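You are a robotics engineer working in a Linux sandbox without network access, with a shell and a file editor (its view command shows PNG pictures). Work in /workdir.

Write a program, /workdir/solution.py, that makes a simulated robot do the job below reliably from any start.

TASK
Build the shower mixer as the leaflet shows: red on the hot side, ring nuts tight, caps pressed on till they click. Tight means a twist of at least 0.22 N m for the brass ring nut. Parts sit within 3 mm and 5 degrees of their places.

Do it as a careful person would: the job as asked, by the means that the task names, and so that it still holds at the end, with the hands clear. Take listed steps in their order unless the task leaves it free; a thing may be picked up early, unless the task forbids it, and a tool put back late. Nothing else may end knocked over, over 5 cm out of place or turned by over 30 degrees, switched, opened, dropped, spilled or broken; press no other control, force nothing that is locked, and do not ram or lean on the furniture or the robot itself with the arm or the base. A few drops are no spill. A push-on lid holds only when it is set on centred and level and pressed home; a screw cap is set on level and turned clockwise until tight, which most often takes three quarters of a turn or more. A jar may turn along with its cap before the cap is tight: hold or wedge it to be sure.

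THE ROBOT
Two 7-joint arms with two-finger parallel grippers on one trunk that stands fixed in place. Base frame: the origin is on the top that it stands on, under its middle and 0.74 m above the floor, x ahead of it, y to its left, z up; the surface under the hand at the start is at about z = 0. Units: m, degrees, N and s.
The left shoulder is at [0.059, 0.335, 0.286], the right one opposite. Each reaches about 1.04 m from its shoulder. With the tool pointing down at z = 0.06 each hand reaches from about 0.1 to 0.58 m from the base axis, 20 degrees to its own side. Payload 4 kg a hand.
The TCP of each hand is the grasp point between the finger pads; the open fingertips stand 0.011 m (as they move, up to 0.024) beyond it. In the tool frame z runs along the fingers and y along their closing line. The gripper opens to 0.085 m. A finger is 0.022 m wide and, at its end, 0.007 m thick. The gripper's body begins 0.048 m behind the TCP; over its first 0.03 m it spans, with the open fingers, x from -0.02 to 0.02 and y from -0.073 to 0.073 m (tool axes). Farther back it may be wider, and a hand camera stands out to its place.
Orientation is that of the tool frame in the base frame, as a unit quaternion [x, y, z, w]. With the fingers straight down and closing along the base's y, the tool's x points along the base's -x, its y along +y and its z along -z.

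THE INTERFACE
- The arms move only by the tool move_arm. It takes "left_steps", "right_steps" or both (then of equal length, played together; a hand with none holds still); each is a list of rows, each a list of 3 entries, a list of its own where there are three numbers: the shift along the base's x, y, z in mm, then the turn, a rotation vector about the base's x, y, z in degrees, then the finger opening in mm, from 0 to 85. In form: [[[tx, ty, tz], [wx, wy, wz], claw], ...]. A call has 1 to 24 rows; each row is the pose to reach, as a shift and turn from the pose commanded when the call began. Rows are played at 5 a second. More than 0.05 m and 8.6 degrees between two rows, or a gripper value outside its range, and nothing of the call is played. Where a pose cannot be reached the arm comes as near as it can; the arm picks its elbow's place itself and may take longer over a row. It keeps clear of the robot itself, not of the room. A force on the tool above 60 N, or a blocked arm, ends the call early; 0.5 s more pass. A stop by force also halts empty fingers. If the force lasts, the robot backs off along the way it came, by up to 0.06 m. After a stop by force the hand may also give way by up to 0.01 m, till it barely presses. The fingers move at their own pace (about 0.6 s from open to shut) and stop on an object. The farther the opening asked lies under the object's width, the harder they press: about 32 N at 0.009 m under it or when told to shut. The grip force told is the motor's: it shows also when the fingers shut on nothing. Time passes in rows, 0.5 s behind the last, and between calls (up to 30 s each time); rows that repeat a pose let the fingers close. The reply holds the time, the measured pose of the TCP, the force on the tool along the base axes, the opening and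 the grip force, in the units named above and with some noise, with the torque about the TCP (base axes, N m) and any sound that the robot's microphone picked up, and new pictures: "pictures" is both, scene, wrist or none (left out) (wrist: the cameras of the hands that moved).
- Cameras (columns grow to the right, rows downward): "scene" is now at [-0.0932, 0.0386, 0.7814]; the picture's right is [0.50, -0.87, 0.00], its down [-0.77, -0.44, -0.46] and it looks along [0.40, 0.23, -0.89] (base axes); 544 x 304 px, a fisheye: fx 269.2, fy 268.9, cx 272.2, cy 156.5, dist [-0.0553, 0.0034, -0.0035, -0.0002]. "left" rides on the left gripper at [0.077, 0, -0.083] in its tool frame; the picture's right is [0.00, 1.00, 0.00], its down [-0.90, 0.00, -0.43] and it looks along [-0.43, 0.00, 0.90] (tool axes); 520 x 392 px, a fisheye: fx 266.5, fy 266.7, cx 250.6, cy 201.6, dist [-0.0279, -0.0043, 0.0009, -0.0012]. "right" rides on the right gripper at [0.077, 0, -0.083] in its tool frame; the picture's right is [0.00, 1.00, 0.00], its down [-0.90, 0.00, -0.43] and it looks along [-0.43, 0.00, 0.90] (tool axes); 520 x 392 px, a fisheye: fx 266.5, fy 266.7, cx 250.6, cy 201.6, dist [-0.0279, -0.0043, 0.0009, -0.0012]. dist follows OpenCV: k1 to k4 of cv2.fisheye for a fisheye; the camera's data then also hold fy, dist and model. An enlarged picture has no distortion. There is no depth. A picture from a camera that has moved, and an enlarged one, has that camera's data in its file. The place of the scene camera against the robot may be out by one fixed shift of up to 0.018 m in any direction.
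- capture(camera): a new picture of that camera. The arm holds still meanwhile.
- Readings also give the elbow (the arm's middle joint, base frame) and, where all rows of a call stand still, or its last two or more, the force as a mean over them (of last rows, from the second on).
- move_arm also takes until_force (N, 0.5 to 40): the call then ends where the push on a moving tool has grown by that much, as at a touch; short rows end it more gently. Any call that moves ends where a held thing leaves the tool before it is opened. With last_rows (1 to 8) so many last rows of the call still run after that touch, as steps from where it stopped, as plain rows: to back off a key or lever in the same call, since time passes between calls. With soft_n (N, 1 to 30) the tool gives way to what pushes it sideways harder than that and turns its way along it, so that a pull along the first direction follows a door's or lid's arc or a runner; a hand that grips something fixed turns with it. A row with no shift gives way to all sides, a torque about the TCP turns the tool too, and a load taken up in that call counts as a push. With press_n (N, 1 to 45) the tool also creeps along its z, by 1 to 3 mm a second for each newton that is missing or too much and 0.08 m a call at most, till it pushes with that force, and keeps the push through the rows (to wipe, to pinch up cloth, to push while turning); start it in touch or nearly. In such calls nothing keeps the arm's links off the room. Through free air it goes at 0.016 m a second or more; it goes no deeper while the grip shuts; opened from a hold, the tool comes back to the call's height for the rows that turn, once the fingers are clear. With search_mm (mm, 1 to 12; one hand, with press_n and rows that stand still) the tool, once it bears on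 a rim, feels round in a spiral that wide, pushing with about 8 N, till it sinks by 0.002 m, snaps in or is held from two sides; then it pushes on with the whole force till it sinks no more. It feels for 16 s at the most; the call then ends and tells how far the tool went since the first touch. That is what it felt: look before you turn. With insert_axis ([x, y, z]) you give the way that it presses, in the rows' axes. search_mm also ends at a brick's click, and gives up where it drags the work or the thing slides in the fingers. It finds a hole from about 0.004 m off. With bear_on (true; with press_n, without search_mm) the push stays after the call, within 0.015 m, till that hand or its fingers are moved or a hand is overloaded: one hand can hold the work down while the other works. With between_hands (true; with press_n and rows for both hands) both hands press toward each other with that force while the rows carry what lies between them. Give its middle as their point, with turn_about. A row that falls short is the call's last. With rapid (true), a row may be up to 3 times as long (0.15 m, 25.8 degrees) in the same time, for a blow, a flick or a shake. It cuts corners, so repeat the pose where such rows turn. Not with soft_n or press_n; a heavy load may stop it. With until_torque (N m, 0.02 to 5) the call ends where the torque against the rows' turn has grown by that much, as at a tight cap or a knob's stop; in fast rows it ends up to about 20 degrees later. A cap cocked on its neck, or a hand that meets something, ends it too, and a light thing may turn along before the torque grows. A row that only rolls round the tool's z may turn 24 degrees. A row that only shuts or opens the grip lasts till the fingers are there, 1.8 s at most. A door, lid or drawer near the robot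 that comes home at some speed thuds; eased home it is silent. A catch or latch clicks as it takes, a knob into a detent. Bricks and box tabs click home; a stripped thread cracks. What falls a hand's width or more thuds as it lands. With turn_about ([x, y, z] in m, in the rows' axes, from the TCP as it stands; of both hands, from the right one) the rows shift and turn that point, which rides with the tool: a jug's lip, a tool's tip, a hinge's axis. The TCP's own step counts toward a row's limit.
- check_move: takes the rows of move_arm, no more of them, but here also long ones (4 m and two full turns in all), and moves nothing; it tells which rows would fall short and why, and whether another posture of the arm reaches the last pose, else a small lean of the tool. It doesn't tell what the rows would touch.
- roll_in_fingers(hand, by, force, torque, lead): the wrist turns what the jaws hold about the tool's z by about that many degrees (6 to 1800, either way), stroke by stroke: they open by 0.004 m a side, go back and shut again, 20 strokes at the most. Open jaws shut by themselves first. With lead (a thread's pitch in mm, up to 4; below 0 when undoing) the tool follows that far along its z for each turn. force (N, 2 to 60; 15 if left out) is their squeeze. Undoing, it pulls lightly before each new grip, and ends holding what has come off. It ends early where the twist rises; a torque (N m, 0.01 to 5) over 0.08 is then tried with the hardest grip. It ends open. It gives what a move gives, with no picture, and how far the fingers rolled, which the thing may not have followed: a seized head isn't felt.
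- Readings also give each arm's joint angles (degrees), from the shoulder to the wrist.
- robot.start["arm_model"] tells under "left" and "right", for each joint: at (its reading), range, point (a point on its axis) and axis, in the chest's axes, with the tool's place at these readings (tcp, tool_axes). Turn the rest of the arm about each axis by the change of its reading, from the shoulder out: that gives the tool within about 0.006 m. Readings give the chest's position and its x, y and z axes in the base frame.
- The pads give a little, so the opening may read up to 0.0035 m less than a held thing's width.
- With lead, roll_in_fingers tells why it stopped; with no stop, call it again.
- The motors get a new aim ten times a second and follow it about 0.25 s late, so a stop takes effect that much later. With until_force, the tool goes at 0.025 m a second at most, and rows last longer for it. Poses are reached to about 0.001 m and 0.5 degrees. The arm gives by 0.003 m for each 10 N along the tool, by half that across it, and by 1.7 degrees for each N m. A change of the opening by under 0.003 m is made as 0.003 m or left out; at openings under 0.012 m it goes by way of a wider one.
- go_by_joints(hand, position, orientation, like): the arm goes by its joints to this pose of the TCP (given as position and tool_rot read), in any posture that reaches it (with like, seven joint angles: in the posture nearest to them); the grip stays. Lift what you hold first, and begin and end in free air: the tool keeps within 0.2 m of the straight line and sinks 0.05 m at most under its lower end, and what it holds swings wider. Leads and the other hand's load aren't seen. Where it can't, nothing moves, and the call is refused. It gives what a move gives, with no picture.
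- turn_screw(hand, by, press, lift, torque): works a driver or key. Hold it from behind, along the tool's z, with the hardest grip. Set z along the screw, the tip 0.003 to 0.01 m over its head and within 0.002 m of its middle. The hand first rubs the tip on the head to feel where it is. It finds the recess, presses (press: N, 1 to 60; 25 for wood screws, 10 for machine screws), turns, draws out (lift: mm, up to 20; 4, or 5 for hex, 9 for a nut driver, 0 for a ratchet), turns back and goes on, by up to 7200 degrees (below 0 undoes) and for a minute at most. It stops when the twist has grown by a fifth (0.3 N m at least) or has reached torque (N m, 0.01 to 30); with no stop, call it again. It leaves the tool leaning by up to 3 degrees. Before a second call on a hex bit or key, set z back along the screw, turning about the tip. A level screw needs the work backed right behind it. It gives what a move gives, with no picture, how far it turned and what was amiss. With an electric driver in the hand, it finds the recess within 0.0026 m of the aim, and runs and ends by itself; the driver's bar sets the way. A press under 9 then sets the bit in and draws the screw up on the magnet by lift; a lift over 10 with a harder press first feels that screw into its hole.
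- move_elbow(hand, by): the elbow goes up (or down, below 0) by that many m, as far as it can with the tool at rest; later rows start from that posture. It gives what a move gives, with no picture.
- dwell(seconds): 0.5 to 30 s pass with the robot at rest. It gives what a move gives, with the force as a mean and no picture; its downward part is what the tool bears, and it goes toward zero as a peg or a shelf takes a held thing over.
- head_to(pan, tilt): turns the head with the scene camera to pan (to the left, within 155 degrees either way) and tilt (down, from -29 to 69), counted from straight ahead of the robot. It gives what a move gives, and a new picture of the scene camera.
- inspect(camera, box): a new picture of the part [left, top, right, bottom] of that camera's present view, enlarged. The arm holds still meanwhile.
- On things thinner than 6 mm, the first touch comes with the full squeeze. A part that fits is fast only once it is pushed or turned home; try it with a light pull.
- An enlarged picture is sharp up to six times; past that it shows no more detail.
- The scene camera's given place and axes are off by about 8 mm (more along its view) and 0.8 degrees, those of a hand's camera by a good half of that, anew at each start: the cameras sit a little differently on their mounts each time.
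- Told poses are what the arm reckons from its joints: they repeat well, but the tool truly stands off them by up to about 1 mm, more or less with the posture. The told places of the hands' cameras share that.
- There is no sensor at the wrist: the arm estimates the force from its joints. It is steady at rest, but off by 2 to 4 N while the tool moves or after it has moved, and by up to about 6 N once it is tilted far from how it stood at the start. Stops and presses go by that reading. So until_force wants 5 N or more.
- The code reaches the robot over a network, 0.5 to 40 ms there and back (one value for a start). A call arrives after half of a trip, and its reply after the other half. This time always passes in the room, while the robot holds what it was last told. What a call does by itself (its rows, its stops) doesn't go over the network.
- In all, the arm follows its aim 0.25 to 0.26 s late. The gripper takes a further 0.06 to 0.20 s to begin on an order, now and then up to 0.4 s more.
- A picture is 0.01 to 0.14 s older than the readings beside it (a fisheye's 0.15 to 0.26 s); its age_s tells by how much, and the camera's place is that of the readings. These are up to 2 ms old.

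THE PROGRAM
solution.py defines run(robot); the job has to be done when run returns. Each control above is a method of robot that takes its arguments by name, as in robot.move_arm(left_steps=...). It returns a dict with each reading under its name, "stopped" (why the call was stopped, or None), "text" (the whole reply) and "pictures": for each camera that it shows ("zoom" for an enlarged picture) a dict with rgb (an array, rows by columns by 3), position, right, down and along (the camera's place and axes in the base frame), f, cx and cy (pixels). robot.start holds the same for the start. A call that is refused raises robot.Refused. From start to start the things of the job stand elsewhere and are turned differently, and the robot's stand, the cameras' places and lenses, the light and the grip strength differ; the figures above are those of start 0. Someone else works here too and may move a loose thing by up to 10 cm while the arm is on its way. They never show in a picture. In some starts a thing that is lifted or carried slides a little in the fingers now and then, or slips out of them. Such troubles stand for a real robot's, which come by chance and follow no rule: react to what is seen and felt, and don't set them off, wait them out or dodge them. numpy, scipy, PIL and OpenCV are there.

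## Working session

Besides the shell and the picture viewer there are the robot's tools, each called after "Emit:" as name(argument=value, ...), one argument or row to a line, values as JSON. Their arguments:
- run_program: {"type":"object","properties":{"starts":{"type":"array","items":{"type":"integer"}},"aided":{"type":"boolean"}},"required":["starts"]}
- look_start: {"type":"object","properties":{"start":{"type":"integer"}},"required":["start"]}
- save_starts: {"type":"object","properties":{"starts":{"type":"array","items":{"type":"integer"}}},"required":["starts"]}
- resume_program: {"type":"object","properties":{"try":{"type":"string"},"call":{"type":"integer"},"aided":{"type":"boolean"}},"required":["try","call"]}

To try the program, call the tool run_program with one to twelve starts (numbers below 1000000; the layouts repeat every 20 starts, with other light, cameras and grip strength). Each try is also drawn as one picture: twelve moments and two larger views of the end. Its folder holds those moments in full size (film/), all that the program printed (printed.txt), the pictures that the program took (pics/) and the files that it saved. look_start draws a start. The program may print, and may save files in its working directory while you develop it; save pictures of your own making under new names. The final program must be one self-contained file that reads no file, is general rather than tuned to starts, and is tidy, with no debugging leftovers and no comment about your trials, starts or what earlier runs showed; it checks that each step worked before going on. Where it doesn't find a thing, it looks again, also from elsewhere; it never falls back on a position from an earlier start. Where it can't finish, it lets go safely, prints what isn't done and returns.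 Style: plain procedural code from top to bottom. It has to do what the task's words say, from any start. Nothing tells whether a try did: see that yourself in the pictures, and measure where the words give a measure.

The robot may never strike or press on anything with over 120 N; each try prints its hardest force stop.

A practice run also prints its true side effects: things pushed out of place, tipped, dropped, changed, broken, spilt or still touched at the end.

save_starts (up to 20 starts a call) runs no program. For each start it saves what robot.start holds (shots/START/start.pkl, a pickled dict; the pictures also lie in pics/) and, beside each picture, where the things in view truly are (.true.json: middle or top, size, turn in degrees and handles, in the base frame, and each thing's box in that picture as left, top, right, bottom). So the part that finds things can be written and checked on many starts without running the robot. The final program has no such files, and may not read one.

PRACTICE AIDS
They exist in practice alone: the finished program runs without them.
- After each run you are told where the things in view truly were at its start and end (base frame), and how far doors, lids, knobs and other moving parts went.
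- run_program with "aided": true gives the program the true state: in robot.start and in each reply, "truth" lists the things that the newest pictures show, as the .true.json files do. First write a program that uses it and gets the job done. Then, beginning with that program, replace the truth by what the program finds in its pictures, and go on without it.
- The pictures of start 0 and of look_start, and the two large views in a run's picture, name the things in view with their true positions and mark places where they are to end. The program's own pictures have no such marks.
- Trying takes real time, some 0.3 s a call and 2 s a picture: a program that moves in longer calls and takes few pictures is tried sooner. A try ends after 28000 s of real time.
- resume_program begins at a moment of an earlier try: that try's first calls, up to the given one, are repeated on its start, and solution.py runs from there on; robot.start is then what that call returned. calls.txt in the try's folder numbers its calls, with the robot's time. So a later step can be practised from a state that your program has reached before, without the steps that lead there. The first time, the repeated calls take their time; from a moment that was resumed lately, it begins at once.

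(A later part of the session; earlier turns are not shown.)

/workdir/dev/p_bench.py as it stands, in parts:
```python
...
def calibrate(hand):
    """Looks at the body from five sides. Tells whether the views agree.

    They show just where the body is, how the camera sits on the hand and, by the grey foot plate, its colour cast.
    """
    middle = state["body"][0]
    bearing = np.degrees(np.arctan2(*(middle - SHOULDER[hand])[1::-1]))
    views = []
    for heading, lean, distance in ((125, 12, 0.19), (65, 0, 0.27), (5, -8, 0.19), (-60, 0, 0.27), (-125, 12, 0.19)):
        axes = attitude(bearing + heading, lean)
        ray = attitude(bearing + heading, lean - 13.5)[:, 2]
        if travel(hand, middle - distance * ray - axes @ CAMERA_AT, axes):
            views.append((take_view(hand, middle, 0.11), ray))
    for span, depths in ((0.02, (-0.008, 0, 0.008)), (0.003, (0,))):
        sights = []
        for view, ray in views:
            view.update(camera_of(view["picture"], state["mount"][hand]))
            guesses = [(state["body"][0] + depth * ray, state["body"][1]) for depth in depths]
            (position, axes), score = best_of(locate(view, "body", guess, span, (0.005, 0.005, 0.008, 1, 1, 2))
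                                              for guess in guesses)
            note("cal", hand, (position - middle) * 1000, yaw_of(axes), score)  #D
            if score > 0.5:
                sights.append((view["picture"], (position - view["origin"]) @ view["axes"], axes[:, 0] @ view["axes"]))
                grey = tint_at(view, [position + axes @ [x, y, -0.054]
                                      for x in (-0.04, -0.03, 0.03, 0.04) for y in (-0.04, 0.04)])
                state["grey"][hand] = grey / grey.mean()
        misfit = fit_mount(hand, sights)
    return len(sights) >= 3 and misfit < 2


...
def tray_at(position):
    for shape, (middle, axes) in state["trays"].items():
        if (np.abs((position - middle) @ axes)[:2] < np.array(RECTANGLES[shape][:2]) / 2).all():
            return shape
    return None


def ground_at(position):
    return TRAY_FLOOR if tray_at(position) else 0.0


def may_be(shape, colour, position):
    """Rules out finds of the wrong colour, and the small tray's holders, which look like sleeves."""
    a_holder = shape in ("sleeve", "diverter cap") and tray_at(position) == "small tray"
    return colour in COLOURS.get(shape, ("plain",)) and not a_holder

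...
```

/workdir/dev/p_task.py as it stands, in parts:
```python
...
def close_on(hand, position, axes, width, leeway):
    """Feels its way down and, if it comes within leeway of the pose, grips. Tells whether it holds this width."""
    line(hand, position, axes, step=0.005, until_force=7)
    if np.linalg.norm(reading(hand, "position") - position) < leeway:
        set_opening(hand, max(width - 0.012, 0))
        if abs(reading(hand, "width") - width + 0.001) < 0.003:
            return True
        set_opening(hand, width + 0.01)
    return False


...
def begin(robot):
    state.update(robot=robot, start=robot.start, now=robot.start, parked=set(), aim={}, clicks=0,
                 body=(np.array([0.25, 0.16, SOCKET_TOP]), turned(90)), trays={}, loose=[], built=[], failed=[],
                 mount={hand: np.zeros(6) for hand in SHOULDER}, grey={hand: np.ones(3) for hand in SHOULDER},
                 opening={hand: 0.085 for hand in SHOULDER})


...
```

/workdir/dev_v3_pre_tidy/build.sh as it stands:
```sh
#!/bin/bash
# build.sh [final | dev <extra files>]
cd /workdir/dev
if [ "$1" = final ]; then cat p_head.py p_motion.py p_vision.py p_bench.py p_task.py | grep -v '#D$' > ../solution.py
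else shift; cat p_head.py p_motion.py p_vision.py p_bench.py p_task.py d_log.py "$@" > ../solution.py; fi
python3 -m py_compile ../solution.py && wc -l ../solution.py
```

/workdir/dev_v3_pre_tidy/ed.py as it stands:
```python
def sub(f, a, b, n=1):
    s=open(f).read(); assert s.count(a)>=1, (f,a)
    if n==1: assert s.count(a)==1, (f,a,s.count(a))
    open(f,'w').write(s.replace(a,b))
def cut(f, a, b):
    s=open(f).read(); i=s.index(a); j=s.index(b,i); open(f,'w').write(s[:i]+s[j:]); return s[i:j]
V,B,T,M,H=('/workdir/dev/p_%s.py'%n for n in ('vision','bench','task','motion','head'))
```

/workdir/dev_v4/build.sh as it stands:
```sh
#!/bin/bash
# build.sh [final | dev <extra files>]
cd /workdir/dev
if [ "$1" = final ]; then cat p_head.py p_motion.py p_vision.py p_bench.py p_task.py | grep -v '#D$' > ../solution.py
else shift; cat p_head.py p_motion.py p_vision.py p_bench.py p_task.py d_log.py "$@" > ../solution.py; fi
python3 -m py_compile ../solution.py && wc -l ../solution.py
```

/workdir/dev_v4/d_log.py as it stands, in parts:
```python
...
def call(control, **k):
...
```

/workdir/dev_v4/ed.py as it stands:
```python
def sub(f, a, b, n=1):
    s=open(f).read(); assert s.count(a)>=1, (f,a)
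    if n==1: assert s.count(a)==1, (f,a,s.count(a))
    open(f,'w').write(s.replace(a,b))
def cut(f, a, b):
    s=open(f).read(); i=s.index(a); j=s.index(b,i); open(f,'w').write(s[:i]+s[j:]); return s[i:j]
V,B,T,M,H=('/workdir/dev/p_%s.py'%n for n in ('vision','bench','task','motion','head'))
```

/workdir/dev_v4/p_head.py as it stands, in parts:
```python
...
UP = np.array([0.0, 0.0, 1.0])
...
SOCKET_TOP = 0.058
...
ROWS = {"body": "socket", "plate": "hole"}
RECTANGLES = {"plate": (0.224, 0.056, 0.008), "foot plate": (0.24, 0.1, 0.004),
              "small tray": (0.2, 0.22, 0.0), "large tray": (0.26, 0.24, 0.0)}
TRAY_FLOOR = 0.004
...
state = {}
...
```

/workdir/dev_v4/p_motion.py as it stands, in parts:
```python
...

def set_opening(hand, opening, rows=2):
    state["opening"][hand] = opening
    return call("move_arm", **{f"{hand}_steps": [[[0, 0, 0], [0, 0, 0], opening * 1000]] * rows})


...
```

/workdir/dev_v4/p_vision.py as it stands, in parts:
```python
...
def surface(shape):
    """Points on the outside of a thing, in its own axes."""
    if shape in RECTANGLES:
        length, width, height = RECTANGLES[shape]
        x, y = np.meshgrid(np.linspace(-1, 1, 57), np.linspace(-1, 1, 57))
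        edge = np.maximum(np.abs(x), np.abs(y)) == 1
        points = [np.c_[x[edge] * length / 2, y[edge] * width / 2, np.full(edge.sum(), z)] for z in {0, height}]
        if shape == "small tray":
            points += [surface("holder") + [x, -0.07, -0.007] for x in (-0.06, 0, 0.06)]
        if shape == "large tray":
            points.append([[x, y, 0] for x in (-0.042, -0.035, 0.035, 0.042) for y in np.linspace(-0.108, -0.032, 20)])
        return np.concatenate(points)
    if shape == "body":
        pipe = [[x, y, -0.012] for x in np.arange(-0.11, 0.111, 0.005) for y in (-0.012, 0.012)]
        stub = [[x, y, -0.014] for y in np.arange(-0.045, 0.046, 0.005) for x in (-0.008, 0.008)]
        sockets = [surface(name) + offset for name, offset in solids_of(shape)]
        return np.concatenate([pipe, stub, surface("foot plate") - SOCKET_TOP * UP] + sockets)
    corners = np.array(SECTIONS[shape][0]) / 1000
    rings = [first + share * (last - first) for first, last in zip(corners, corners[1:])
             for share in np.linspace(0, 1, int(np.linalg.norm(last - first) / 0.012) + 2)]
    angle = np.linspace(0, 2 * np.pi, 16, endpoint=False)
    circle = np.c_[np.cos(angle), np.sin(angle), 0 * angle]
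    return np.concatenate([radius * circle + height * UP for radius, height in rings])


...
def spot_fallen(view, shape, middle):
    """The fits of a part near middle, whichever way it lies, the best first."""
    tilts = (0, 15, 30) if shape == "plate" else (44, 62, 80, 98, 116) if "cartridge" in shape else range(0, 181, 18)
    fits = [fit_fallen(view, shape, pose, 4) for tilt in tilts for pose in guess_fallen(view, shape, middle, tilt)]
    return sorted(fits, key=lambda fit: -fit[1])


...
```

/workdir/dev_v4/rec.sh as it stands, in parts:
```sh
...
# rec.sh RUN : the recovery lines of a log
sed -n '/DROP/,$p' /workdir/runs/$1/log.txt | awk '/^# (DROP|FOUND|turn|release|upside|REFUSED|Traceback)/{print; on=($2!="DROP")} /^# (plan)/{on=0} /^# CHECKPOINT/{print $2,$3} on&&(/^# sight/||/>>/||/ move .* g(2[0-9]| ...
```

Emit:
run_program(
  starts=[13,2,6,11,0,1],
  aided=true,
)

```text
start 13: the program ran to its end; ended at 872 s after 430 calls; force stops 1, the hardest at 117 N; side effects: none; picture: runs/033_start13/film.png
truly, at the start (base frame, m): red mixer cartridge middle [0.404, 0.401, 0.04], turned 133.0 degrees; white mixer cartridge middle [0.284, 0.306, 0.037], turned -41.0 degrees; blue mixer cartridge middle [0.35, 0.44, 0.044], turned -90.0 degrees; chrome cover plate middle [0.36, -0.171, 0.015], turned -93.0 degrees; chrome sleeve middle [0.291, -0.098, 0.011], turned -93.0 degrees; black fluted handle middle [0.223, -0.09, 0.015], turned -93.0 degrees; chrome sleeve middle [0.288, -0.168, 0.011], turned -93.0 degrees; black fluted handle middle [0.22, -0.17, 0.015], turned -93.0 degrees; brass ring nut middle [0.278, 0.447, 0.011], turned -90.0 degrees; brass ring nut middle [0.278, 0.38, 0.011], turned -90.0 degrees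; brass ring nut middle [0.396, 0.25, 0.007], turned -90.0 degrees; red index cap middle [0.212, 0.345, 0.011], turned -90.0 degrees; blue index cap middle [0.212, 0.415, 0.011], turned -90.0 degrees; chrome diverter cap middle [0.247, -0.247, 0.016], turned -93.0 degrees; teal beach shorts middle [0.534, 0.54, 0.034], its own corners (two of the hem, then the upper outer ends) [[0.488, 0.551, 0.001], [0.497, 0.422, 0.001], [0.602, 0.422, 0.006], [0.627, 0.571, 0.002]], the middle of its top edge [0.554, 0.465, 0.001], 18% lying open; shower mixer leaflet middle [0.552, 0.138, 0.133], turned -91.0 degrees
truly, at the end (base frame, m): red mixer cartridge middle [0.311, 0.196, 0.076], turned -122.0 degrees; white mixer cartridge middle [0.311, 0.121, 0.07], turned 177.0 degrees; blue mixer cartridge middle [0.311, 0.044, 0.076], turned 12.0 degrees; chrome cover plate middle [0.36, -0.171, 0.015], turned -93.0 degrees; chrome sleeve middle [0.291, -0.098, 0.011], turned -93.0 degrees; black fluted handle middle [0.223, -0.09, 0.015], turned -93.0 degrees; chrome sleeve middle [0.288, -0.168, 0.011], turned -93.0 degrees; black fluted handle middle [0.22, -0.17, 0.015], turned -93.0 degrees; brass ring nut middle [0.278, 0.448, 0.011], turned -92.0 degrees; brass ring nut middle [0.275, 0.377, 0.011], turned -89.0 degrees; brass ring nut middle [0.396, 0.25, 0.007], turned -90.0 degrees; red index cap middle [0.212, 0.345, 0.011], turned -90.0 degrees; blue index cap middle [0.212, 0.415, 0.011], turned -90.0 degrees; chrome diverter cap middle [0.247, -0.247, 0.016], turned -93.0 degrees; teal beach shorts middle [0.534, 0.54, 0.034], its own corners (two of the hem, then the upper outer ends) [[0.488, 0.551, 0.001], [0.497, 0.422, 0.001], [0.602, 0.422, 0.006], [0.627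, 0.571, 0.002]], the middle of its top edge [0.554, 0.465, 0.001], 18% lying open; cartridge tray middle [0.28, 0.38, 0.006], turned -90.0 degrees
Not done: hot ring nut, middle ring nut, cold ring nut, cover plate, hot sleeve, cold sleeve, hot handle, cold handle, red index cap, blue index cap, diverter cap

start 2: the program ran to its end; ended at 1021 s after 493 calls; force stops 0; side effects: mixer hot was dropped, not set down; mixer diverter was dropped, not set down; mixer cold was dropped, not set down; picture: runs/033_start2/film.png
truly, at the start (base frame, m): red mixer cartridge middle [0.35, 0.38, 0.044], turned -90.0 degrees; white mixer cartridge middle [0.405, 0.355, 0.033], turned 18.0 degrees; blue mixer cartridge middle [0.35, 0.44, 0.044], turned -90.0 degrees; chrome cover plate middle [0.35, -0.149, 0.015], turned -87.0 degrees; chrome sleeve middle [0.275, -0.082, 0.011], turned -87.0 degrees; black fluted handle middle [0.207, -0.08, 0.015], turned -87.0 degrees; chrome sleeve middle [0.278, -0.152, 0.011], turned -87.0 degrees; black fluted handle middle [0.211, -0.16, 0.015], turned -87.0 degrees; brass ring nut middle [0.278, 0.447, 0.011], turned -90.0 degrees; brass ring nut middle [0.278, 0.38, 0.011], turned -90.0 degrees; brass ring nut middle [0.278, 0.312, 0.011], turned -90.0 degrees; red index cap middle [0.212, 0.345, 0.011], turned -90.0 degrees; blue index cap middle [0.212, 0.415, 0.011], turned -90.0 degrees; chrome diverter cap middle [0.244, -0.234, 0.016], turned -87.0 degrees; teal beach shorts middle [0.534, 0.54, 0.034], its own corners (two of the hem, then the upper outer ends) [[0.488, 0.551, 0.001], [0.497, 0.422, 0.001], [0.602, 0.422, 0.006], [0.627, 0.571, 0.002]], the middle of its top edge [0.554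, 0.465, 0.001], 18% lying open; shower mixer leaflet middle [0.553, 0.14, 0.133], turned -89.0 degrees
truly, at the end (base frame, m): red mixer cartridge middle [0.31, 0.195, 0.076], turned 116.0 degrees; white mixer cartridge middle [0.311, 0.12, 0.069], turned 132.0 degrees; blue mixer cartridge middle [0.311, 0.044, 0.077], turned -48.0 degrees; chrome cover plate middle [0.35, -0.149, 0.015], turned -87.0 degrees; chrome sleeve middle [0.275, -0.082, 0.011], turned -87.0 degrees; black fluted handle middle [0.207, -0.08, 0.015], turned -87.0 degrees; chrome sleeve middle [0.278, -0.152, 0.011], turned -87.0 degrees; black fluted handle middle [0.211, -0.16, 0.015], turned -87.0 degrees; brass ring nut middle [0.278, 0.448, 0.011], turned -90.0 degrees; brass ring nut middle [0.278, 0.38, 0.011], turned -90.0 degrees; brass ring nut middle [0.27, 0.315, 0.011], turned -91.0 degrees; red index cap middle [0.212, 0.345, 0.011], turned -90.0 degrees; blue index cap middle [0.212, 0.415, 0.011], turned -90.0 degrees; chrome diverter cap middle [0.244, -0.234, 0.016], turned -87.0 degrees; teal beach shorts middle [0.534, 0.54, 0.034], its own corners (two of the hem, then the upper outer ends) [[0.488, 0.551, 0.001], [0.497, 0.422, 0.001], [0.602, 0.422, 0.006], [0.627, 0.571, 0.002]], the middle of its top edge [0.554, 0.465, 0.001], 18% lying open; cartridge tray middle [0.28, 0.38, 0.006], turned -90.0 degrees
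Not done: hot ring nut, middle ring nut, cold ring nut, cover plate, hot sleeve, cold sleeve, hot handle, cold handle, red index cap, blue index cap, diverter cap

start 6: the program ran to its end; ended at 964 s after 478 calls; force stops 0; side effects: mixer diverter was dropped, not set down; mixer cold was dropped, not set down; mixer hot was dropped, not set down; picture: runs/033_start6/film.png
truly, at the start (base frame, m): red mixer cartridge middle [0.35, 0.48, 0.044], turned -90.0 degrees; white mixer cartridge middle [0.408, 0.384, 0.033], turned -105.0 degrees; blue mixer cartridge middle [0.35, 0.54, 0.044], turned -90.0 degrees; chrome cover plate middle [0.353, -0.061, 0.015], turned -84.0 degrees; chrome sleeve middle [0.286, 0.024, 0.011], turned 112.0 degrees; black fluted handle middle [0.207, 0.0, 0.015], turned -84.0 degrees; chrome sleeve middle [0.281, -0.068, 0.011], turned -84.0 degrees; black fluted handle middle [0.214, -0.079, 0.015], turned -84.0 degrees; brass ring nut middle [0.278, 0.547, 0.011], turned -90.0 degrees; brass ring nut middle [0.278, 0.48, 0.011], turned -90.0 degrees; brass ring nut middle [0.278, 0.412, 0.011], turned -90.0 degrees; red index cap middle [0.212, 0.445, 0.011], turned -90.0 degrees; blue index cap middle [0.212, 0.515, 0.011], turned -90.0 degrees; chrome diverter cap middle [0.251, -0.151, 0.016], turned -84.0 degrees; shower mixer leaflet middle [0.547, 0.232, 0.133], turned -88.0 degrees; teal beach shorts middle [0.534, 0.64, 0.034], its own corners (two of the hem, then the upper outer ends) [[0.489, 0.651, 0.001], [0.497, 0.522, 0.001], [0.602, 0.522, 0.006], [0.627, 0.671, 0.002]], the middle of its top edge [0.554, 0.565, 0.001], 18% lying open
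truly, at the end (base frame, m): red mixer cartridge middle [0.311, 0.295, 0.076], turned 140.0 degrees; white mixer cartridge middle [0.311, 0.219, 0.07], turned 121.0 degrees; blue mixer cartridge middle [0.311, 0.145, 0.076], turned 40.0 degrees; chrome cover plate middle [0.353, -0.061, 0.015], turned -84.0 degrees; chrome sleeve middle [0.286, 0.024, 0.011], turned 112.0 degrees; black fluted handle middle [0.207, 0.0, 0.015], turned -84.0 degrees; chrome sleeve middle [0.281, -0.068, 0.011], turned -84.0 degrees; black fluted handle middle [0.214, -0.079, 0.015], turned -84.0 degrees; brass ring nut middle [0.278, 0.548, 0.011], turned -90.0 degrees; brass ring nut middle [0.278, 0.48, 0.011], turned -90.0 degrees; brass ring nut middle [0.276, 0.415, 0.011], turned -93.0 degrees; red index cap middle [0.212, 0.445, 0.011], turned -90.0 degrees; blue index cap middle [0.212, 0.515, 0.011], turned -90.0 degrees; chrome diverter cap middle [0.251, -0.151, 0.016], turned -84.0 degrees; cartridge tray middle [0.28, 0.481, 0.006], turned -90.0 degrees; teal beach shorts middle [0.534, 0.64, 0.034], its own corners (two of the hem, then the upper outer ends) [[0.489, 0.651, 0.001], [0.497, 0.522, 0.001], [0.602, 0.522, 0.006], [0.627, 0.671, 0.002]], the middle of its top edge [0.554, 0.565, 0.001], 18% lying open
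Not done: hot ring nut, middle ring nut, cold ring nut, cover plate, hot sleeve, cold sleeve, hot handle, cold handle, red index cap, blue index cap, diverter cap

start 11: the program ran to its end; ended at 512 s after 213 calls; force stops 0; side effects: none; picture: runs/033_start11/film.png
truly, at the start (base frame, m): red mixer cartridge middle [0.342, 0.299, 0.04], turned -46.0 degrees; white mixer cartridge middle [0.3, 0.37, 0.037], turned -90.0 degrees; blue mixer cartridge middle [0.3, 0.49, 0.044], turned -90.0 degrees; chrome cover plate middle [0.3, -0.12, 0.015], turned -90.0 degrees; chrome sleeve middle [0.351, 0.026, 0.007], turned 104.0 degrees; black fluted handle middle [0.16, -0.045, 0.015], turned -90.0 degrees; chrome sleeve middle [0.228, -0.12, 0.011], turned -90.0 degrees; black fluted handle middle [0.16, -0.125, 0.015], turned -90.0 degrees; brass ring nut middle [0.228, 0.497, 0.011], turned -90.0 degrees; brass ring nut middle [0.228, 0.43, 0.011], turned -90.0 degrees; brass ring nut middle [0.228, 0.362, 0.011], turned -90.0 degrees; red index cap middle [0.162, 0.395, 0.011], turned -90.0 degrees; blue index cap middle [0.162, 0.465, 0.011], turned -90.0 degrees; chrome diverter cap middle [0.19, -0.2, 0.016], turned -90.0 degrees; teal beach shorts middle [0.484, 0.591, 0.034], its own corners (two of the hem, then the upper outer ends) [[0.439, 0.601, 0.001], [0.447, 0.472, 0.001], [0.552, 0.472, 0.006], [0.577, 0.621, 0.002]], the middle of its top edge [0.504, 0.515, 0.001], 18% lying open; shower mixer leaflet middle [0.49, 0.188, 0.133], turned -88.0 degrees
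truly, at the end (base frame, m): red mixer cartridge middle [0.293, 0.259, 0.05], turned 92.0 degrees; white mixer cartridge middle [0.3, 0.37, 0.037], turned -90.0 degrees; blue mixer cartridge middle [0.3, 0.49, 0.044], turned -90.0 degrees; chrome cover plate middle [0.3, -0.12, 0.015], turned -90.0 degrees; chrome sleeve middle [0.351, 0.026, 0.007], turned 104.0 degrees; black fluted handle middle [0.16, -0.045, 0.015], turned -90.0 degrees; chrome sleeve middle [0.228, -0.12, 0.011], turned -90.0 degrees; black fluted handle middle [0.16, -0.125, 0.015], turned -90.0 degrees; brass ring nut middle [0.228, 0.497, 0.011], turned -90.0 degrees; brass ring nut middle [0.228, 0.43, 0.011], turned -90.0 degrees; brass ring nut middle [0.228, 0.362, 0.011], turned -90.0 degrees; red index cap middle [0.162, 0.395, 0.011], turned -90.0 degrees; blue index cap middle [0.162, 0.465, 0.011], turned -90.0 degrees; chrome diverter cap middle [0.19, -0.2, 0.016], turned -90.0 degrees; teal beach shorts middle [0.484, 0.591, 0.034], its own corners (two of the hem, then the upper outer ends) [[0.439, 0.601, 0.001], [0.447, 0.472, 0.001], [0.552, 0.472, 0.006], [0.577, 0.621, 0.002]], the middle of its top edge [0.504, 0.515, 0.001], 18% lying open; cartridge tray middle [0.23, 0.43, 0.006], turned -90.0 degrees
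Stopping: no long cartridge is to be found.
Not done: red cartridge, white cartridge, blue cartridge, hot ring nut, middle ring nut, cold ring nut, cover plate, hot sleeve, cold sleeve, hot handle, cold handle, red index cap, blue index cap, diverter cap

start 0: the program ran to its end; ended at 882 s after 405 calls; force stops 0; side effects: mixer hot was dropped, not set down; mixer diverter was dropped, not set down; mixer cold was dropped, not set down; picture: runs/033_start0/film.png
truly, at the start (base frame, m): red mixer cartridge middle [0.349, 0.42, 0.044], turned 75.0 degrees; white mixer cartridge middle [0.403, 0.429, 0.033], turned -80.0 degrees; blue mixer cartridge middle [0.35, 0.54, 0.044], turned -90.0 degrees; chrome cover plate middle [0.357, -0.073, 0.015], turned -93.0 degrees; chrome sleeve middle [0.288, 0.0, 0.011], turned -93.0 degrees; black fluted handle middle [0.22, 0.008, 0.015], turned -93.0 degrees; chrome sleeve middle [0.285, -0.07, 0.011], turned -93.0 degrees; black fluted handle middle [0.216, -0.072, 0.015], turned -93.0 degrees; brass ring nut middle [0.278, 0.547, 0.011], turned -90.0 degrees; brass ring nut middle [0.301, 0.479, 0.011], turned 91.0 degrees; brass ring nut middle [0.278, 0.412, 0.011], turned -90.0 degrees; red index cap middle [0.212, 0.445, 0.011], turned -90.0 degrees; blue index cap middle [0.212, 0.515, 0.011], turned -90.0 degrees; chrome diverter cap middle [0.243, -0.148, 0.016], turned -93.0 degrees; teal beach shorts middle [0.534, 0.64, 0.034], its own corners (two of the hem, then the upper outer ends) [[0.489, 0.651, 0.001], [0.497, 0.522, 0.001], [0.602, 0.522, 0.006], [0.627, 0.671, 0.002]], the middle of its top edge [0.554, 0.565, 0.001], 18% lying open; trim tray middle [0.287,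 -0.07, 0.006], turned -93.0 degrees
truly, at the end (base frame, m): red mixer cartridge middle [0.311, 0.296, 0.077], turned -52.0 degrees; white mixer cartridge middle [0.311, 0.22, 0.069], turned -147.0 degrees; blue mixer cartridge middle [0.311, 0.144, 0.076], turned -168.0 degrees; chrome cover plate middle [0.357, -0.073, 0.015], turned -93.0 degrees; chrome sleeve middle [0.288, 0.0, 0.011], turned -93.0 degrees; black fluted handle middle [0.22, 0.008, 0.015], turned -93.0 degrees; chrome sleeve middle [0.285, -0.07, 0.011], turned -93.0 degrees; black fluted handle middle [0.216, -0.072, 0.015], turned -93.0 degrees; brass ring nut middle [0.278, 0.547, 0.011], turned -90.0 degrees; brass ring nut middle [0.301, 0.478, 0.011], turned 91.0 degrees; brass ring nut middle [0.278, 0.412, 0.011], turned -90.0 degrees; red index cap middle [0.212, 0.445, 0.011], turned -90.0 degrees; blue index cap middle [0.212, 0.515, 0.011], turned -90.0 degrees; chrome diverter cap middle [0.243, -0.148, 0.016], turned -93.0 degrees; cartridge tray middle [0.28, 0.48, 0.006], turned -90.0 degrees; teal beach shorts middle [0.534, 0.64, 0.034], its own corners (two of the hem, then the upper outer ends) [[0.489, 0.651, 0.001], [0.497, 0.522, 0.001], [0.602, 0.522, 0.006], [0.627, 0.671, 0.002]], the middle of its top edge [0.554, 0.565, 0.001], 18% lying open
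Not done: hot ring nut, middle ring nut, cold ring nut, cover plate, hot sleeve, cold sleeve, hot handle, cold handle, red index cap, blue index cap, diverter cap

start 1: the program ran to its end; ended at 876 s after 428 calls; force stops 0; side effects: mixer diverter was dropped, not set down; mixer cold was dropped, not set down; mixer hot was dropped, not set down; picture: runs/033_start1/film.png
truly, at the start (base frame, m): red mixer cartridge middle [0.41, 0.361, 0.04], turned 6.0 degrees; white mixer cartridge middle [0.353, 0.317, 0.037], turned -96.0 degrees; blue mixer cartridge middle [0.365, 0.437, 0.044], turned -96.0 degrees; chrome cover plate middle [0.361, -0.156, 0.015], turned -87.0 degrees; chrome sleeve middle [0.285, -0.091, 0.011], turned -87.0 degrees; black fluted handle middle [0.217, -0.09, 0.015], turned -87.0 degrees; chrome sleeve middle [0.289, -0.16, 0.011], turned -87.0 degrees; black fluted handle middle [0.221, -0.169, 0.015], turned -87.0 degrees; brass ring nut middle [0.294, 0.451, 0.011], turned -96.0 degrees; brass ring nut middle [0.287, 0.384, 0.011], turned -96.0 degrees; brass ring nut middle [0.298, 0.322, 0.011], turned 160.0 degrees; red index cap middle [0.218, 0.356, 0.011], turned -96.0 degrees; blue index cap middle [0.225, 0.425, 0.011], turned -96.0 degrees; chrome diverter cap middle [0.256, -0.243, 0.016], turned -87.0 degrees; shower mixer leaflet middle [0.548, 0.128, 0.133], turned -89.0 degrees; teal beach shorts middle [0.534, 0.54, 0.034], its own corners (two of the hem, then the upper outer ends) [[0.488, 0.551, 0.001], [0.497, 0.422, 0.001], [0.602, 0.422, 0.006], [0.627, 0.571, 0.002]], the middle of its top edge [0.554, 0.465, 0.001], 18% lying open
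truly, at the end (base frame, m): red mixer cartridge middle [0.311, 0.194, 0.076], turned 6.0 degrees; white mixer cartridge middle [0.31, 0.12, 0.069], turned 116.0 degrees; blue mixer cartridge middle [0.311, 0.045, 0.076], turned -78.0 degrees; chrome cover plate middle [0.361, -0.156, 0.015], turned -87.0 degrees; chrome sleeve middle [0.285, -0.091, 0.011], turned -87.0 degrees; black fluted handle middle [0.217, -0.09, 0.015], turned -87.0 degrees; chrome sleeve middle [0.289, -0.16, 0.011], turned -87.0 degrees; black fluted handle middle [0.221, -0.169, 0.015], turned -87.0 degrees; brass ring nut middle [0.293, 0.452, 0.011], turned -95.0 degrees; brass ring nut middle [0.286, 0.385, 0.011], turned -95.0 degrees; brass ring nut middle [0.298, 0.322, 0.011], turned 160.0 degrees; red index cap middle [0.218, 0.356, 0.011], turned -95.0 degrees; blue index cap middle [0.225, 0.426, 0.011], turned -95.0 degrees; chrome diverter cap middle [0.256, -0.243, 0.016], turned -87.0 degrees; teal beach shorts middle [0.534, 0.54, 0.034], its own corners (two of the hem, then the upper outer ends) [[0.488, 0.551, 0.001], [0.497, 0.422, 0.001], [0.602, 0.422, 0.006], [0.627, 0.571, 0.002]], the middle of its top edge [0.554, 0.465, 0.001], 18% lying open; cartridge tray middle [0.289, 0.385, 0.006], turned -95.0 degrees
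Not done: hot ring nut, middle ring nut, cold ring nut, cover plate, hot sleeve, cold sleeve, hot handle, cold handle, red index cap, blue index cap, diverter cap
```

```bash
cd /workdir && grep -c "left the tool" runs/031_*/log.txt runs/033_*/log.txt; for s in 13 2 ; do echo == $s; grep -E "^# (DROP|turn|FOUND|release|CHECK|REFUSED)|force|thud|left the tool" runs/033_start$s/log.txt | grep -v "until_force': 7}\s*$" | grep -v "TOUCH$" | sed -E 's/ T\[[^]]*\]//; s/ e[0-9.]+ / /' | cut -c1-150; done
```

```text
runs/031_start13/log.txt:0
runs/031_start2/log.txt:0
runs/031_start6/log.txt:0
runs/033_start0/log.txt:0
runs/033_start1/log.txt:0
runs/033_start11/log.txt:0
runs/033_start13/log.txt:0
runs/033_start2/log.txt:0
runs/033_start6/log.txt:0
== 13
# CHECKPOINT s0 54
66 move l t167.0 p[352.8 260.5 190.1] hd-154.8 ln10.0 rl0.1 F[0.5 -1.4 -0.6] w75.2 g0.0 j[4 14 -4 115 -5 59 150]  >> heard: thud
# DROP long cartridge [0.3527 0.2605 0.1902]
# FOUND long cartridge [251.9 93.4 12.9] 98 TRUE (([250 93 9], 98))
# turn long cartridge [0.247 0.05381 0.01852] 98 ((77.93, right, 110, 427.5, 20, 0), (77.94, right, 100, 427.5, 10, 1), (77.95, left, -110, 247.5, -20
125 move r t284.9 p[246.2 89.8 33.8] hd86.1 ln10.6 rl-8.0 F[3.0 -1.1 1.4] w15.7 g31.9 j[69 38 0 117 19 14 -2]  >> stopped in row 1 (right hand): the f
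# release ((1.989, [0.1807 0.01626 0.03448], 150), (2.195, [0.1814 0.01781 0.03448], 165))
# FOUND long cartridge [172.6 20.2 10.8] 97 TRUE (([173 21 9], 98))
# turn long cartridge [0.2068 -0.0004002 0.01575] 97.12 ((25.01, right, 60, 156.8, 50, 0), (28.29, right, 60, 156.8, 50, 1), (63.86, left, -90, 329.3,
# release ((4.074, [0.1836 0.02911 0.05094], 330), (4.572, [0.2086 0.02911 0.05094], 330))
# REFUSED go_by_joints it found no way there; nothing moved
# REFUSED go_by_joints it found no way there; nothing moved
# REFUSED go_by_joints it found no way there; nothing moved
# REFUSED go_by_joints it found no way there; nothing moved
# REFUSED go_by_joints it found no way there; nothing moved
# CHECKPOINT s1 181
193 move r t427.1 p[284.7 233.7 190.2] hd-49.2 ln9.5 rl-0.2 F[1.7 -0.5 -0.5] w75.6 g0.0 j[73 50 2 50 6 84 -122]  >> heard: thud
# DROP short cartridge [0.2848 0.234 0.1901]
# FOUND short cartridge [211.7 206.7 10.1] 97 TRUE (([212 206 10], 98))
# turn short cartridge [0.2444 0.2029 0.01425] 97.17 ((67.55, right, 100, 173.4, 10, 1), (68.59, right, 100, 525.9, 10, 0), (68.75, right, 110, 173.4,
# release ((1.007, [0.1729 0.01816 0.02726], 30), (1.04, [0.1979 0.01816 0.02726], 30))
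# FOUND short cartridge [174.3 18.4 14.2] 99 TRUE (([174 19 10], 98))
# turn short cartridge [0.1457 0.002146 0.01915] 98.58 ((62.01, right, 70, 382.3, 60, 0), (62.08, left, 70, 382.3, 60, 0), (62.96, right, 90, 29.75, 0
# release ((5.041, [0.1554 0.1045 0.04875], 345), (5.048, [0.1804 0.1045 0.04875], 345))
# REFUSED go_by_joints it found no way there; nothing moved
# REFUSED go_by_joints it found no way there; nothing moved
# REFUSED go_by_joints it found no way there; nothing moved
# REFUSED go_by_joints it found no way there; nothing moved
# CHECKPOINT s2 314
328 move l t693.9 p[356.4 385.7 190.8] hd-109.4 ln12.6 rl-0.1 F[1.0 -1.1 -0.4] w75.2 g0.1 j[-22 14 -2 116 -11 59 136]  >> heard: thud
# DROP long cartridge [0.3565 0.3854 0.1905]
# FOUND long cartridge [297.1 399.8 13.1] 97 TRUE (([297 399 13], 98))
# turn long cartridge [0.326 0.3722 0.01797] 96.89 ((84.41, left, -40, 331.1, -30, 2), (94.37, left, 60, 151.1, 50, 2), (102, left, -90, 338.6, 0, 0))
# release ((0.7138, [0.175 0.0004732 0.0276], 270), (0.765, [0.2 0.0004732 0.0276], 270))
== 2
# CHECKPOINT s0 54
66 move l t155.1 p[335.8 254.8 189.7] hd-154.8 ln10.4 rl0.0 F[0.1 0.4 0.5] w75.6 g0.1 j[7 12 -2 118 -6 58 149]  >> heard: thud
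# DROP long cartridge [0.3356 0.2542 0.19]
# FOUND long cartridge [315.1 327.4 15.8] 98 TRUE (([314 328 13], 98))
# turn long cartridge [0.3021 0.2897 0.02106] 97.52 ((115.6, left, 80, 85.46, 70, 2), (115.7, left, 90, 85.46, 0, 2), (116.3, left, -90, 265.5, 0, 2))
# release ((11.44, [0.1684 0.1532 0.02091], 75), (11.9, [0.1934 0.1532 0.02091], 75))
# CHECKPOINT s1 157
170 move r t358.4 p[358.4 262.8 190.4] hd-49.4 ln9.9 rl-0.0 F[0.4 -2.7 -1.0] w75.2 g0.0 j[68 62 1 26 8 97 -116]  >> heard: thud
# DROP short cartridge [0.3583 0.2627 0.1901]
# FOUND short cartridge [336.7 336.2 23.3] 90 TRUE (([336 336 20], 90))
# turn short cartridge [0.3595 0.3121 0.02308] 89.58 ((58.65, left, 70, 140.9, 60, 1), (58.91, left, 70, 140.9, 60, 0), (70.2, left, 60, 148.4, 50, 2)
# turn short cartridge [0.3589 0.312 0.02053] 90.52 ((75.08, right, 110, 485.9, 20, 0), (75.87, right, -110, 305.9, -20, 0), (76.36, right, 120, 485.9
# release ((2.389, [0.2015 0.0603 0.02872], 30), (2.405, [0.1747 0.06079 0.02872], 120))
# FOUND short cartridge [202.2 57.3 13.3] 91 TRUE (([202 58 12], 90))
# turn short cartridge [0.1735 0.04061 0.01356] 90.52 ((44.45, right, 70, 30.13, 60, 0), (44.74, left, 70, 30.13, 60, 0), (48.43, right, 70, 30.13, 60
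# release ((5.052, [0.1595 0.1037 0.04953], 345), (5.058, [0.1845 0.1037 0.04953], 345))
# REFUSED go_by_joints it found no way there; nothing moved
# REFUSED go_by_joints it found no way there; nothing moved
# REFUSED go_by_joints it found no way there; nothing moved
# REFUSED go_by_joints it found no way there; nothing moved
# REFUSED go_by_joints it found no way there; nothing moved
# REFUSED go_by_joints it found no way there; nothing moved
# REFUSED go_by_joints it found no way there; nothing moved
# REFUSED go_by_joints it found no way there; nothing moved
# CHECKPOINT s2 327
340 move l t718.7 p[356.8 385.4 190.1] hd-109.0 ln12.5 rl-0.0 F[-1.4 1.3 -0.2] w75.6 g0.1 j[-23 14 -3 116 -11 58 136]  >> heard: thud
# DROP long cartridge [0.3566 0.3857 0.1903]
# FOUND long cartridge [297.6 415.6 11.8] 97 TRUE (([298 416 13], 98))
# turn long cartridge [0.337 0.4088 0.01659] 96.82 ((114.5, left, -100, 327.2, -10, 2), (114.8, right, -90, 327.2, 0, 2), (115, right, -100, 327.2, -1
# release ((1.599, [0.2037 0.02739 0.03204], 15), (1.797, [0.183 0.03131 0.03204], 285))
# FOUND long cartridge [176.4 12.9 9.1] 97 TRUE (([176 13 9], 98))
# turn long cartridge [0.2156 0.02043 0.01407] 97.05 ((65.81, right, -90, 10.99, 0, 0), (66.06, left, 90, -169, 0, 0), (66.17, left, -90, 10.99, 0, 0)
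# release ((1.378, [0.176 0.02028 0.03119], 30), (1.558, [0.1762 0.02006 0.03119], 15))
# FOUND long cartridge [174.1 19.6 10.3] 97 TRUE (([174 20 9], 98))
# turn long cartridge [0.209 0.03905 0.01544] 97.28 ((52.77, left, 70, 193.7, 60, 0), (55.71, left, 70, 193.7, 60, 1), (64.69, right, -90, 28.65, 0, 0
# release ((9.084, [0.2005 0.07745 0.04894], 90), (9.184, [0.1812 0.07825 0.04894], 105))
# REFUSED go_by_joints it found no way there; nothing moved
# REFUSED go_by_joints it found no way there; nothing moved
# REFUSED go_by_joints it found no way there; nothing moved
```

```bash
cd /workdir && grep -E "^(12[0-9]) " runs/033_start13/log.txt | sed -E 's/ e[0-9.]+ / /' | cut -c1-330; grep -B1 -A1 "^# sight" runs/033_start13/log.txt | grep sight | sed -n '3,4p'; cat runs/033_start13/printed.txt; echo; grep -E "^# (DROP|turn|FOUND|fallen|changed)" runs/033_start11/log.txt | cut -c1-170 | head -12; grep -E "^# (DROP|turn|FOUND|fallen)" runs/033_start11/log.txt | wc -l
```

```text
120 view 30
121 move r t279.3 p[246.5 89.3 83.0] hd87.0 ln11.4 rl-11.3 F[1.7 -2.1 -0.7] T[0.22 0.3 0.17] w25.9 g0.3 j[73 31 2 117 20 19 -3]  
123 view 31
124 move r t283.9 p[248.3 89.2 32.8] hd86.1 ln10.6 rl-8.0 F[0.3 -3.5 4.0] T[0.21 0.05 0.07] w26.2 g0.8 j[69 38 0 117 19 14 -2] {'until_force': 7} 
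125 move r t284.9 p[246.2 89.8 33.8] hd86.1 ln10.6 rl-8.0 F[3.0 -1.1 1.4] T[-0.08 0.54 0.19] w15.7 g31.9 j[69 38 0 117 19 14 -2]  >> stopped in row 1 (right hand): the force on the tool passed its limit at 117 N (the readings are from after the stop)
126 move r t286.8 p[246.1 90.1 190.2] hd86.0 ln10.8 rl-8.0 F[0.5 -1.9 -1.7] T[0.27 0.05 -0.05] w15.7 g31.9 j[62 20 -10 107 13 41 6]  
127 go_b r t291.1 p[187.4 -129.0 216.2] hd116.7 ln-0.2 rl0.0 F[0.0 0.1 -0.8] T[0.0 0.09 -0.06] w15.7 g31.8 j[49 -2 -8 127 0 55 60]  
128 go_b r t294.4 p[181.0 16.7 190.1] hd149.7 ln20.0 rl0.0 F[1.7 -2.0 0.4] T[0.33 0.29 -0.11] w15.7 g32.1 j[51 18 -3 114 -24 53 110]  
129 move r t296.2 p[180.0 15.9 64.2] hd149.7 ln20.0 rl0.0 F[1.5 -0.5 -2.3] T[-0.04 0.29 -0.11] w15.7 g32.3 j[48 33 -8 122 -32 31 123]  
# sight long cartridge [245.1 52.74 17.48] [-1.958 -1.077 -1.039] 98.11 0.5229
# sight long cartridge [245.1 52.78 17.12] [0.01874 0.04615 -0.3558] 99.08 0.5068
Not done: hot ring nut, middle ring nut, cold ring nut, cover plate, hot sleeve, cold sleeve, hot handle, cold handle, red index cap, blue index cap, diverter cap

# DROP long cartridge [0.2987 0.2616 0.1901]
# changed ([294 259], [292 240])
# fallen ([278.9 264 17.17], 81.02, 0.2076)
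# FOUND long cartridge None None TRUE (([293 259 50], 0))
# changed ([295 260], [290 239])
# FOUND long cartridge None None TRUE (([293 259 50], 0))
# changed ([296 260])
# FOUND long cartridge None None TRUE (([293 259 50], 0))
5
```

```bash
cd /workdir && sed -n '/DROP/,$p' runs/033_start11/log.txt | grep -E " view |changed|scan" | cut -c1-200 | head -24 | grep -v "scan" | tr '\n' ';'; sed -n '/DROP/,$p' runs/033_start11/log.txt | grep scan | head -2 | cut -c1-400; python3 dev/lv.py 033_start11 14 15 26 -r; cat dev/t15.py | head -20
```

```text
70 view 15;73 view 16;76 view 17;80 view 18;83 view 19;86 view 20;92 view 21;97 view 22;100 view 23;103 view 24;108 view 25;111 view 26;117 view 27;120 view 28;123 view 29;126 view 30;# scan br.nut[229, 363, 4]1.37 br.nut[229, 498, 4]1.34 br.nut[229, 430, 4]1.31 pl.short [301, 370, 4]1.07 re.index [163, 396, 4]1.04 bl.long c[301, 490, 4]1.03 bl.index [163, 466, 4]1.02 re.long c[292, 254, 0]0.95 pl.plate[301, -120, 12]1.30 pl.sleeve[229, -120, 4]1.23 pl.sleeve[351, 25, 0]1.17 pl.handle[161, -45, 4]1.14 pl.handle[161, -125, 4]1.06 pl.divert[191, -200, 4]0.94
# scan br.nut[229, 363, 4]1.13 pl.sleeve[352, 25, 0]1.12 re.long c[292, 261, 0]0.97 br.nut[229, 498, 4]1.34 br.nut[229, 430, 4]1.31 pl.short [301, 370, 4]1.07 re.index [163, 396, 4]1.04 bl.long c[301, 490, 4]1.03 bl.index [163, 466, 4]1.02 pl.plate[301, -120, 12]1.30 pl.sleeve[229, -120, 4]1.23 pl.handle[161, -45, 4]1.14 pl.handle[161, -125, 4]1.06 pl.divert[191, -200, 4]0.94
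# offline test of spot_fallen on logged close views
import sys,os; sys.path.insert(0,"/workdir/dev")
from lv import *
from t5 import kind
from multiprocessing import Pool
cv2.setNumThreads(1)
def note(*a): pass
L={}
def views(d):
    if d not in L: L[d]=pickle.load(open(f'/workdir/runs/{d}/log.pkl','rb'))['views']
    return L[d]
CASES=[('028_start2',k,'long cartridge','red',[320,311,17],103) for k in (28,29,37,45)]+[('028_start6',k,'long cartridge','red',[346,453,13],98) for k in (28,29,31,33)]+\
 [('028_start13',k,'long cartridge','red',[363,279,20],78) for k in (29,30,54)]+[('028_start13',k,'short cartridge','plain',[242,339,14],98) for k in (87,91)]+\
 [('028_start13',k,'short cartridge','plain',None,0) for k in (88,89,90,92,93,94)]
for s in (2,14):
    for k,l in enumerate(views(f'027_start{s}')):
        if l.get('kind')=='close' and kind(l['truth']['name']) and (l['truth'].get('tilt') or 0)>8:
            CASES.append((f'027_start{s}',k,*kind(l['truth']['name']),np.array(l['truth']['centre'])*1000,l['truth']['tilt']))
def one(case):
    d,k,shape,col,c,tilt=case; l=views(d)[k]; v=load_view(l); t0=time.time()
```

View /workdir/v/a.png

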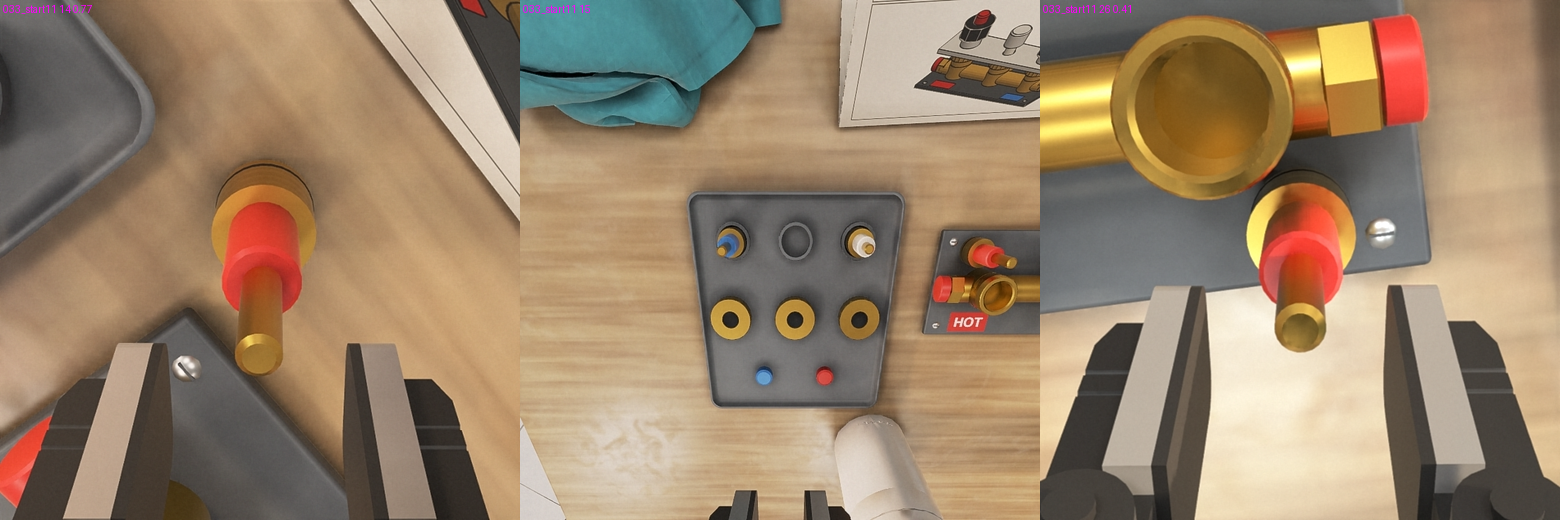

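```bash
cd /workdir && python3 - <<'E'
exec(open('/workdir/dev/ed.py').read())
sub(H, '"foot plate": (0.24, 0.1, 0.004)', '"foot plate": (0.24, 0.1, 0.01)')
sub(V, '''        return np.concatenate([pipe, stub, surface("foot plate") - SOCKET_TOP * UP] + sockets)
''', '''        foot = [surface("foot plate") * [1, share, 1] - SOCKET_TOP * UP for share in (1, 0.86)]
        return np.concatenate([pipe, stub] + foot + sockets)
''')
sub(B, "position + axes @ [x, y, -0.054]", "position + axes @ [x, y, -0.048]")
sub(B, '''def ground_at(position):
    return TRAY_FLOOR if tray_at(position) else 0.0
''', '''def ground_at(position):
    """The height at which a part stands here: on the mixer's foot plate, in a tray or on the bench."""
    along, across, _ = np.abs((position - state["body"][0]) @ state["body"][1])
    length, width, height = RECTANGLES["foot plate"]
    if along < length / 2 and across < width / 2:
        return height
    return TRAY_FLOOR if tray_at(position) else 0.0
''')
sub(V, '''    tilts = (0, 15, 30) if shape == "plate" else (44, 62, 80, 98, 116) if "cartridge" in shape else range(0, 181, 18)
''', '''    tilts = (0, 15, 30) if shape == "plate" else range(0, 121, 20) if "cartridge" in shape else range(0, 181, 18)
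''')
sub(T, '''        set_opening(hand, max(width - 0.012, 0))
''', '''        set_opening(hand, max(width - 0.012, 0), by_way_of=(width + 0.005, width + 0.001, width - 0.003))
''')
sub(M, '''def set_opening(hand, opening, rows=2):
    state["opening"][hand] = opening
    return call("move_arm", **{f"{hand}_steps": [[[0, 0, 0], [0, 0, 0], opening * 1000]] * rows})
''', '''def set_opening(hand, opening, by_way_of=()):
    """Moves the fingers; by way of other openings they meet a part more gently."""
    state["opening"][hand] = opening
    rows = [[[0, 0, 0], [0, 0, 0], step * 1000] for step in (*by_way_of, opening, opening)]
    call("move_arm", **{f"{hand}_steps": rows})
''')
E
grep -n "set_opening" dev/p_*.py | cut -c1-140
cat > dev/e19.py <<'E'

# resumed at the moment before the hard closing: staged closing instead
def experiment(robot):
    begin(robot); state['opening']['right'] = 0.026
    set_opening('right', 0.004, by_way_of=(0.021, 0.017, 0.013)); print(state['now']['text'][-300:], state['now']['clock'])
E
dev/build.sh dev e19.py; python3 dev/t15.py 2>&1 | tail -4
```

```text
dev/p_bench.py:167:        set_opening(first["hand"], min(first["opening"], 0.085))
dev/p_motion.py:188:def set_opening(hand, opening, by_way_of=()):
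dev/p_task.py:38:        set_opening(hand, max(width - 0.012, 0), by_way_of=(width + 0.005, width + 0.001, width - 0.003))
dev/p_task.py:41:        set_opening(hand, width + 0.01)
dev/p_task.py:105:    set_opening(hand, min(reading(hand, "width") + 0.012, 0.085))
dev/p_task.py:269:    set_opening(hand, 0.0)
dev/p_task.py:273:    set_opening(hand, 0.05)
1561 ../solution.py
7 14 41 l long cart t98  24s | 0.63 t98 dz3 bl | 
7 14 46 r short car t77  23s | 0.62 t77 dz-2 pl | 
7 14 51 r sleeve    t90  12s | 0.62 t90 dz-1 pl | 
7 14 53 l long cart t87  23s | 0.57 t87 dz3 re | 
```

Emit:
resume_program(
  try="033_start13",
  call=124,
  aided=true,
)

```text
start 13: the program ran to its end; ended at 286 s after 1 calls; force stops 0; side effects: mixer is still touched; mixer hot is still touched; picture: runs/034_start13/film.png
truly, at the start (base frame, m): red mixer cartridge middle [0.404, 0.401, 0.04], turned 133.0 degrees; white mixer cartridge middle [0.284, 0.306, 0.037], turned -41.0 degrees; blue mixer cartridge middle [0.35, 0.44, 0.044], turned -90.0 degrees; chrome cover plate middle [0.36, -0.171, 0.015], turned -93.0 degrees; chrome sleeve middle [0.291, -0.098, 0.011], turned -93.0 degrees; black fluted handle middle [0.223, -0.09, 0.015], turned -93.0 degrees; chrome sleeve middle [0.288, -0.168, 0.011], turned -93.0 degrees; black fluted handle middle [0.22, -0.17, 0.015], turned -93.0 degrees; brass ring nut middle [0.278, 0.447, 0.011], turned -90.0 degrees; brass ring nut middle [0.278, 0.38, 0.011], turned -90.0 degrees; brass ring nut middle [0.396, 0.25, 0.007], turned -90.0 degrees; red index cap middle [0.212, 0.345, 0.011], turned -90.0 degrees; blue index cap middle [0.212, 0.415, 0.011], turned -90.0 degrees; chrome diverter cap middle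 [0.247, -0.247, 0.016], turned -93.0 degrees; teal beach shorts middle [0.534, 0.54, 0.034], its own corners (two of the hem, then the upper outer ends) [[0.488, 0.551, 0.001], [0.497, 0.422, 0.001], [0.602, 0.422, 0.006], [0.627, 0.571, 0.002]], the middle of its top edge [0.554, 0.465, 0.001], 18% lying open; shower mixer leaflet middle [0.552, 0.138, 0.133], turned -91.0 degrees
truly, at the end (base frame, m): red mixer cartridge middle [0.251, 0.093, 0.01], turned 172.0 degrees; white mixer cartridge middle [0.284, 0.306, 0.037], turned -41.0 degrees; blue mixer cartridge middle [0.35, 0.44, 0.044], turned -90.0 degrees; chrome cover plate middle [0.36, -0.171, 0.015], turned -93.0 degrees; chrome sleeve middle [0.291, -0.098, 0.011], turned -93.0 degrees; black fluted handle middle [0.223, -0.09, 0.015], turned -93.0 degrees; chrome sleeve middle [0.288, -0.168, 0.011], turned -93.0 degrees; black fluted handle middle [0.22, -0.17, 0.015], turned -93.0 degrees; brass ring nut middle [0.278, 0.447, 0.011], turned -90.0 degrees; brass ring nut middle [0.278, 0.38, 0.011], turned -90.0 degrees; brass ring nut middle [0.396, 0.25, 0.007], turned -90.0 degrees; red index cap middle [0.212, 0.345, 0.011], turned -90.0 degrees; blue index cap middle [0.212, 0.415, 0.011], turned -90.0 degrees; chrome diverter cap middle [0.247, -0.247, 0.016], turned -93.0 degrees; shower mixer body middle [0.31, 0.12, 0.029], turned -90.0 degrees; trim tray middle [0.29, -0.168, 0.006], turned -93.0 degrees
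ht_joint angles: [69.4, 37.7, 0.4, 116.9, 19.4, 13.8, -2.2]
right_elbow: [0.1551, -0.0911, 0.619]
right joints allow a turn about the tool's z of: [250.0, -230.0]
chest position: [-0.0001, 0.0, 0.2858]
chest axes: [[1.0, 0.0, 0.0001], [0.0, 1.0, 0.0], [-0.0001, 0.0, 1.0]]
head pan, tilt: [8.2, 58.7] 286.1
```

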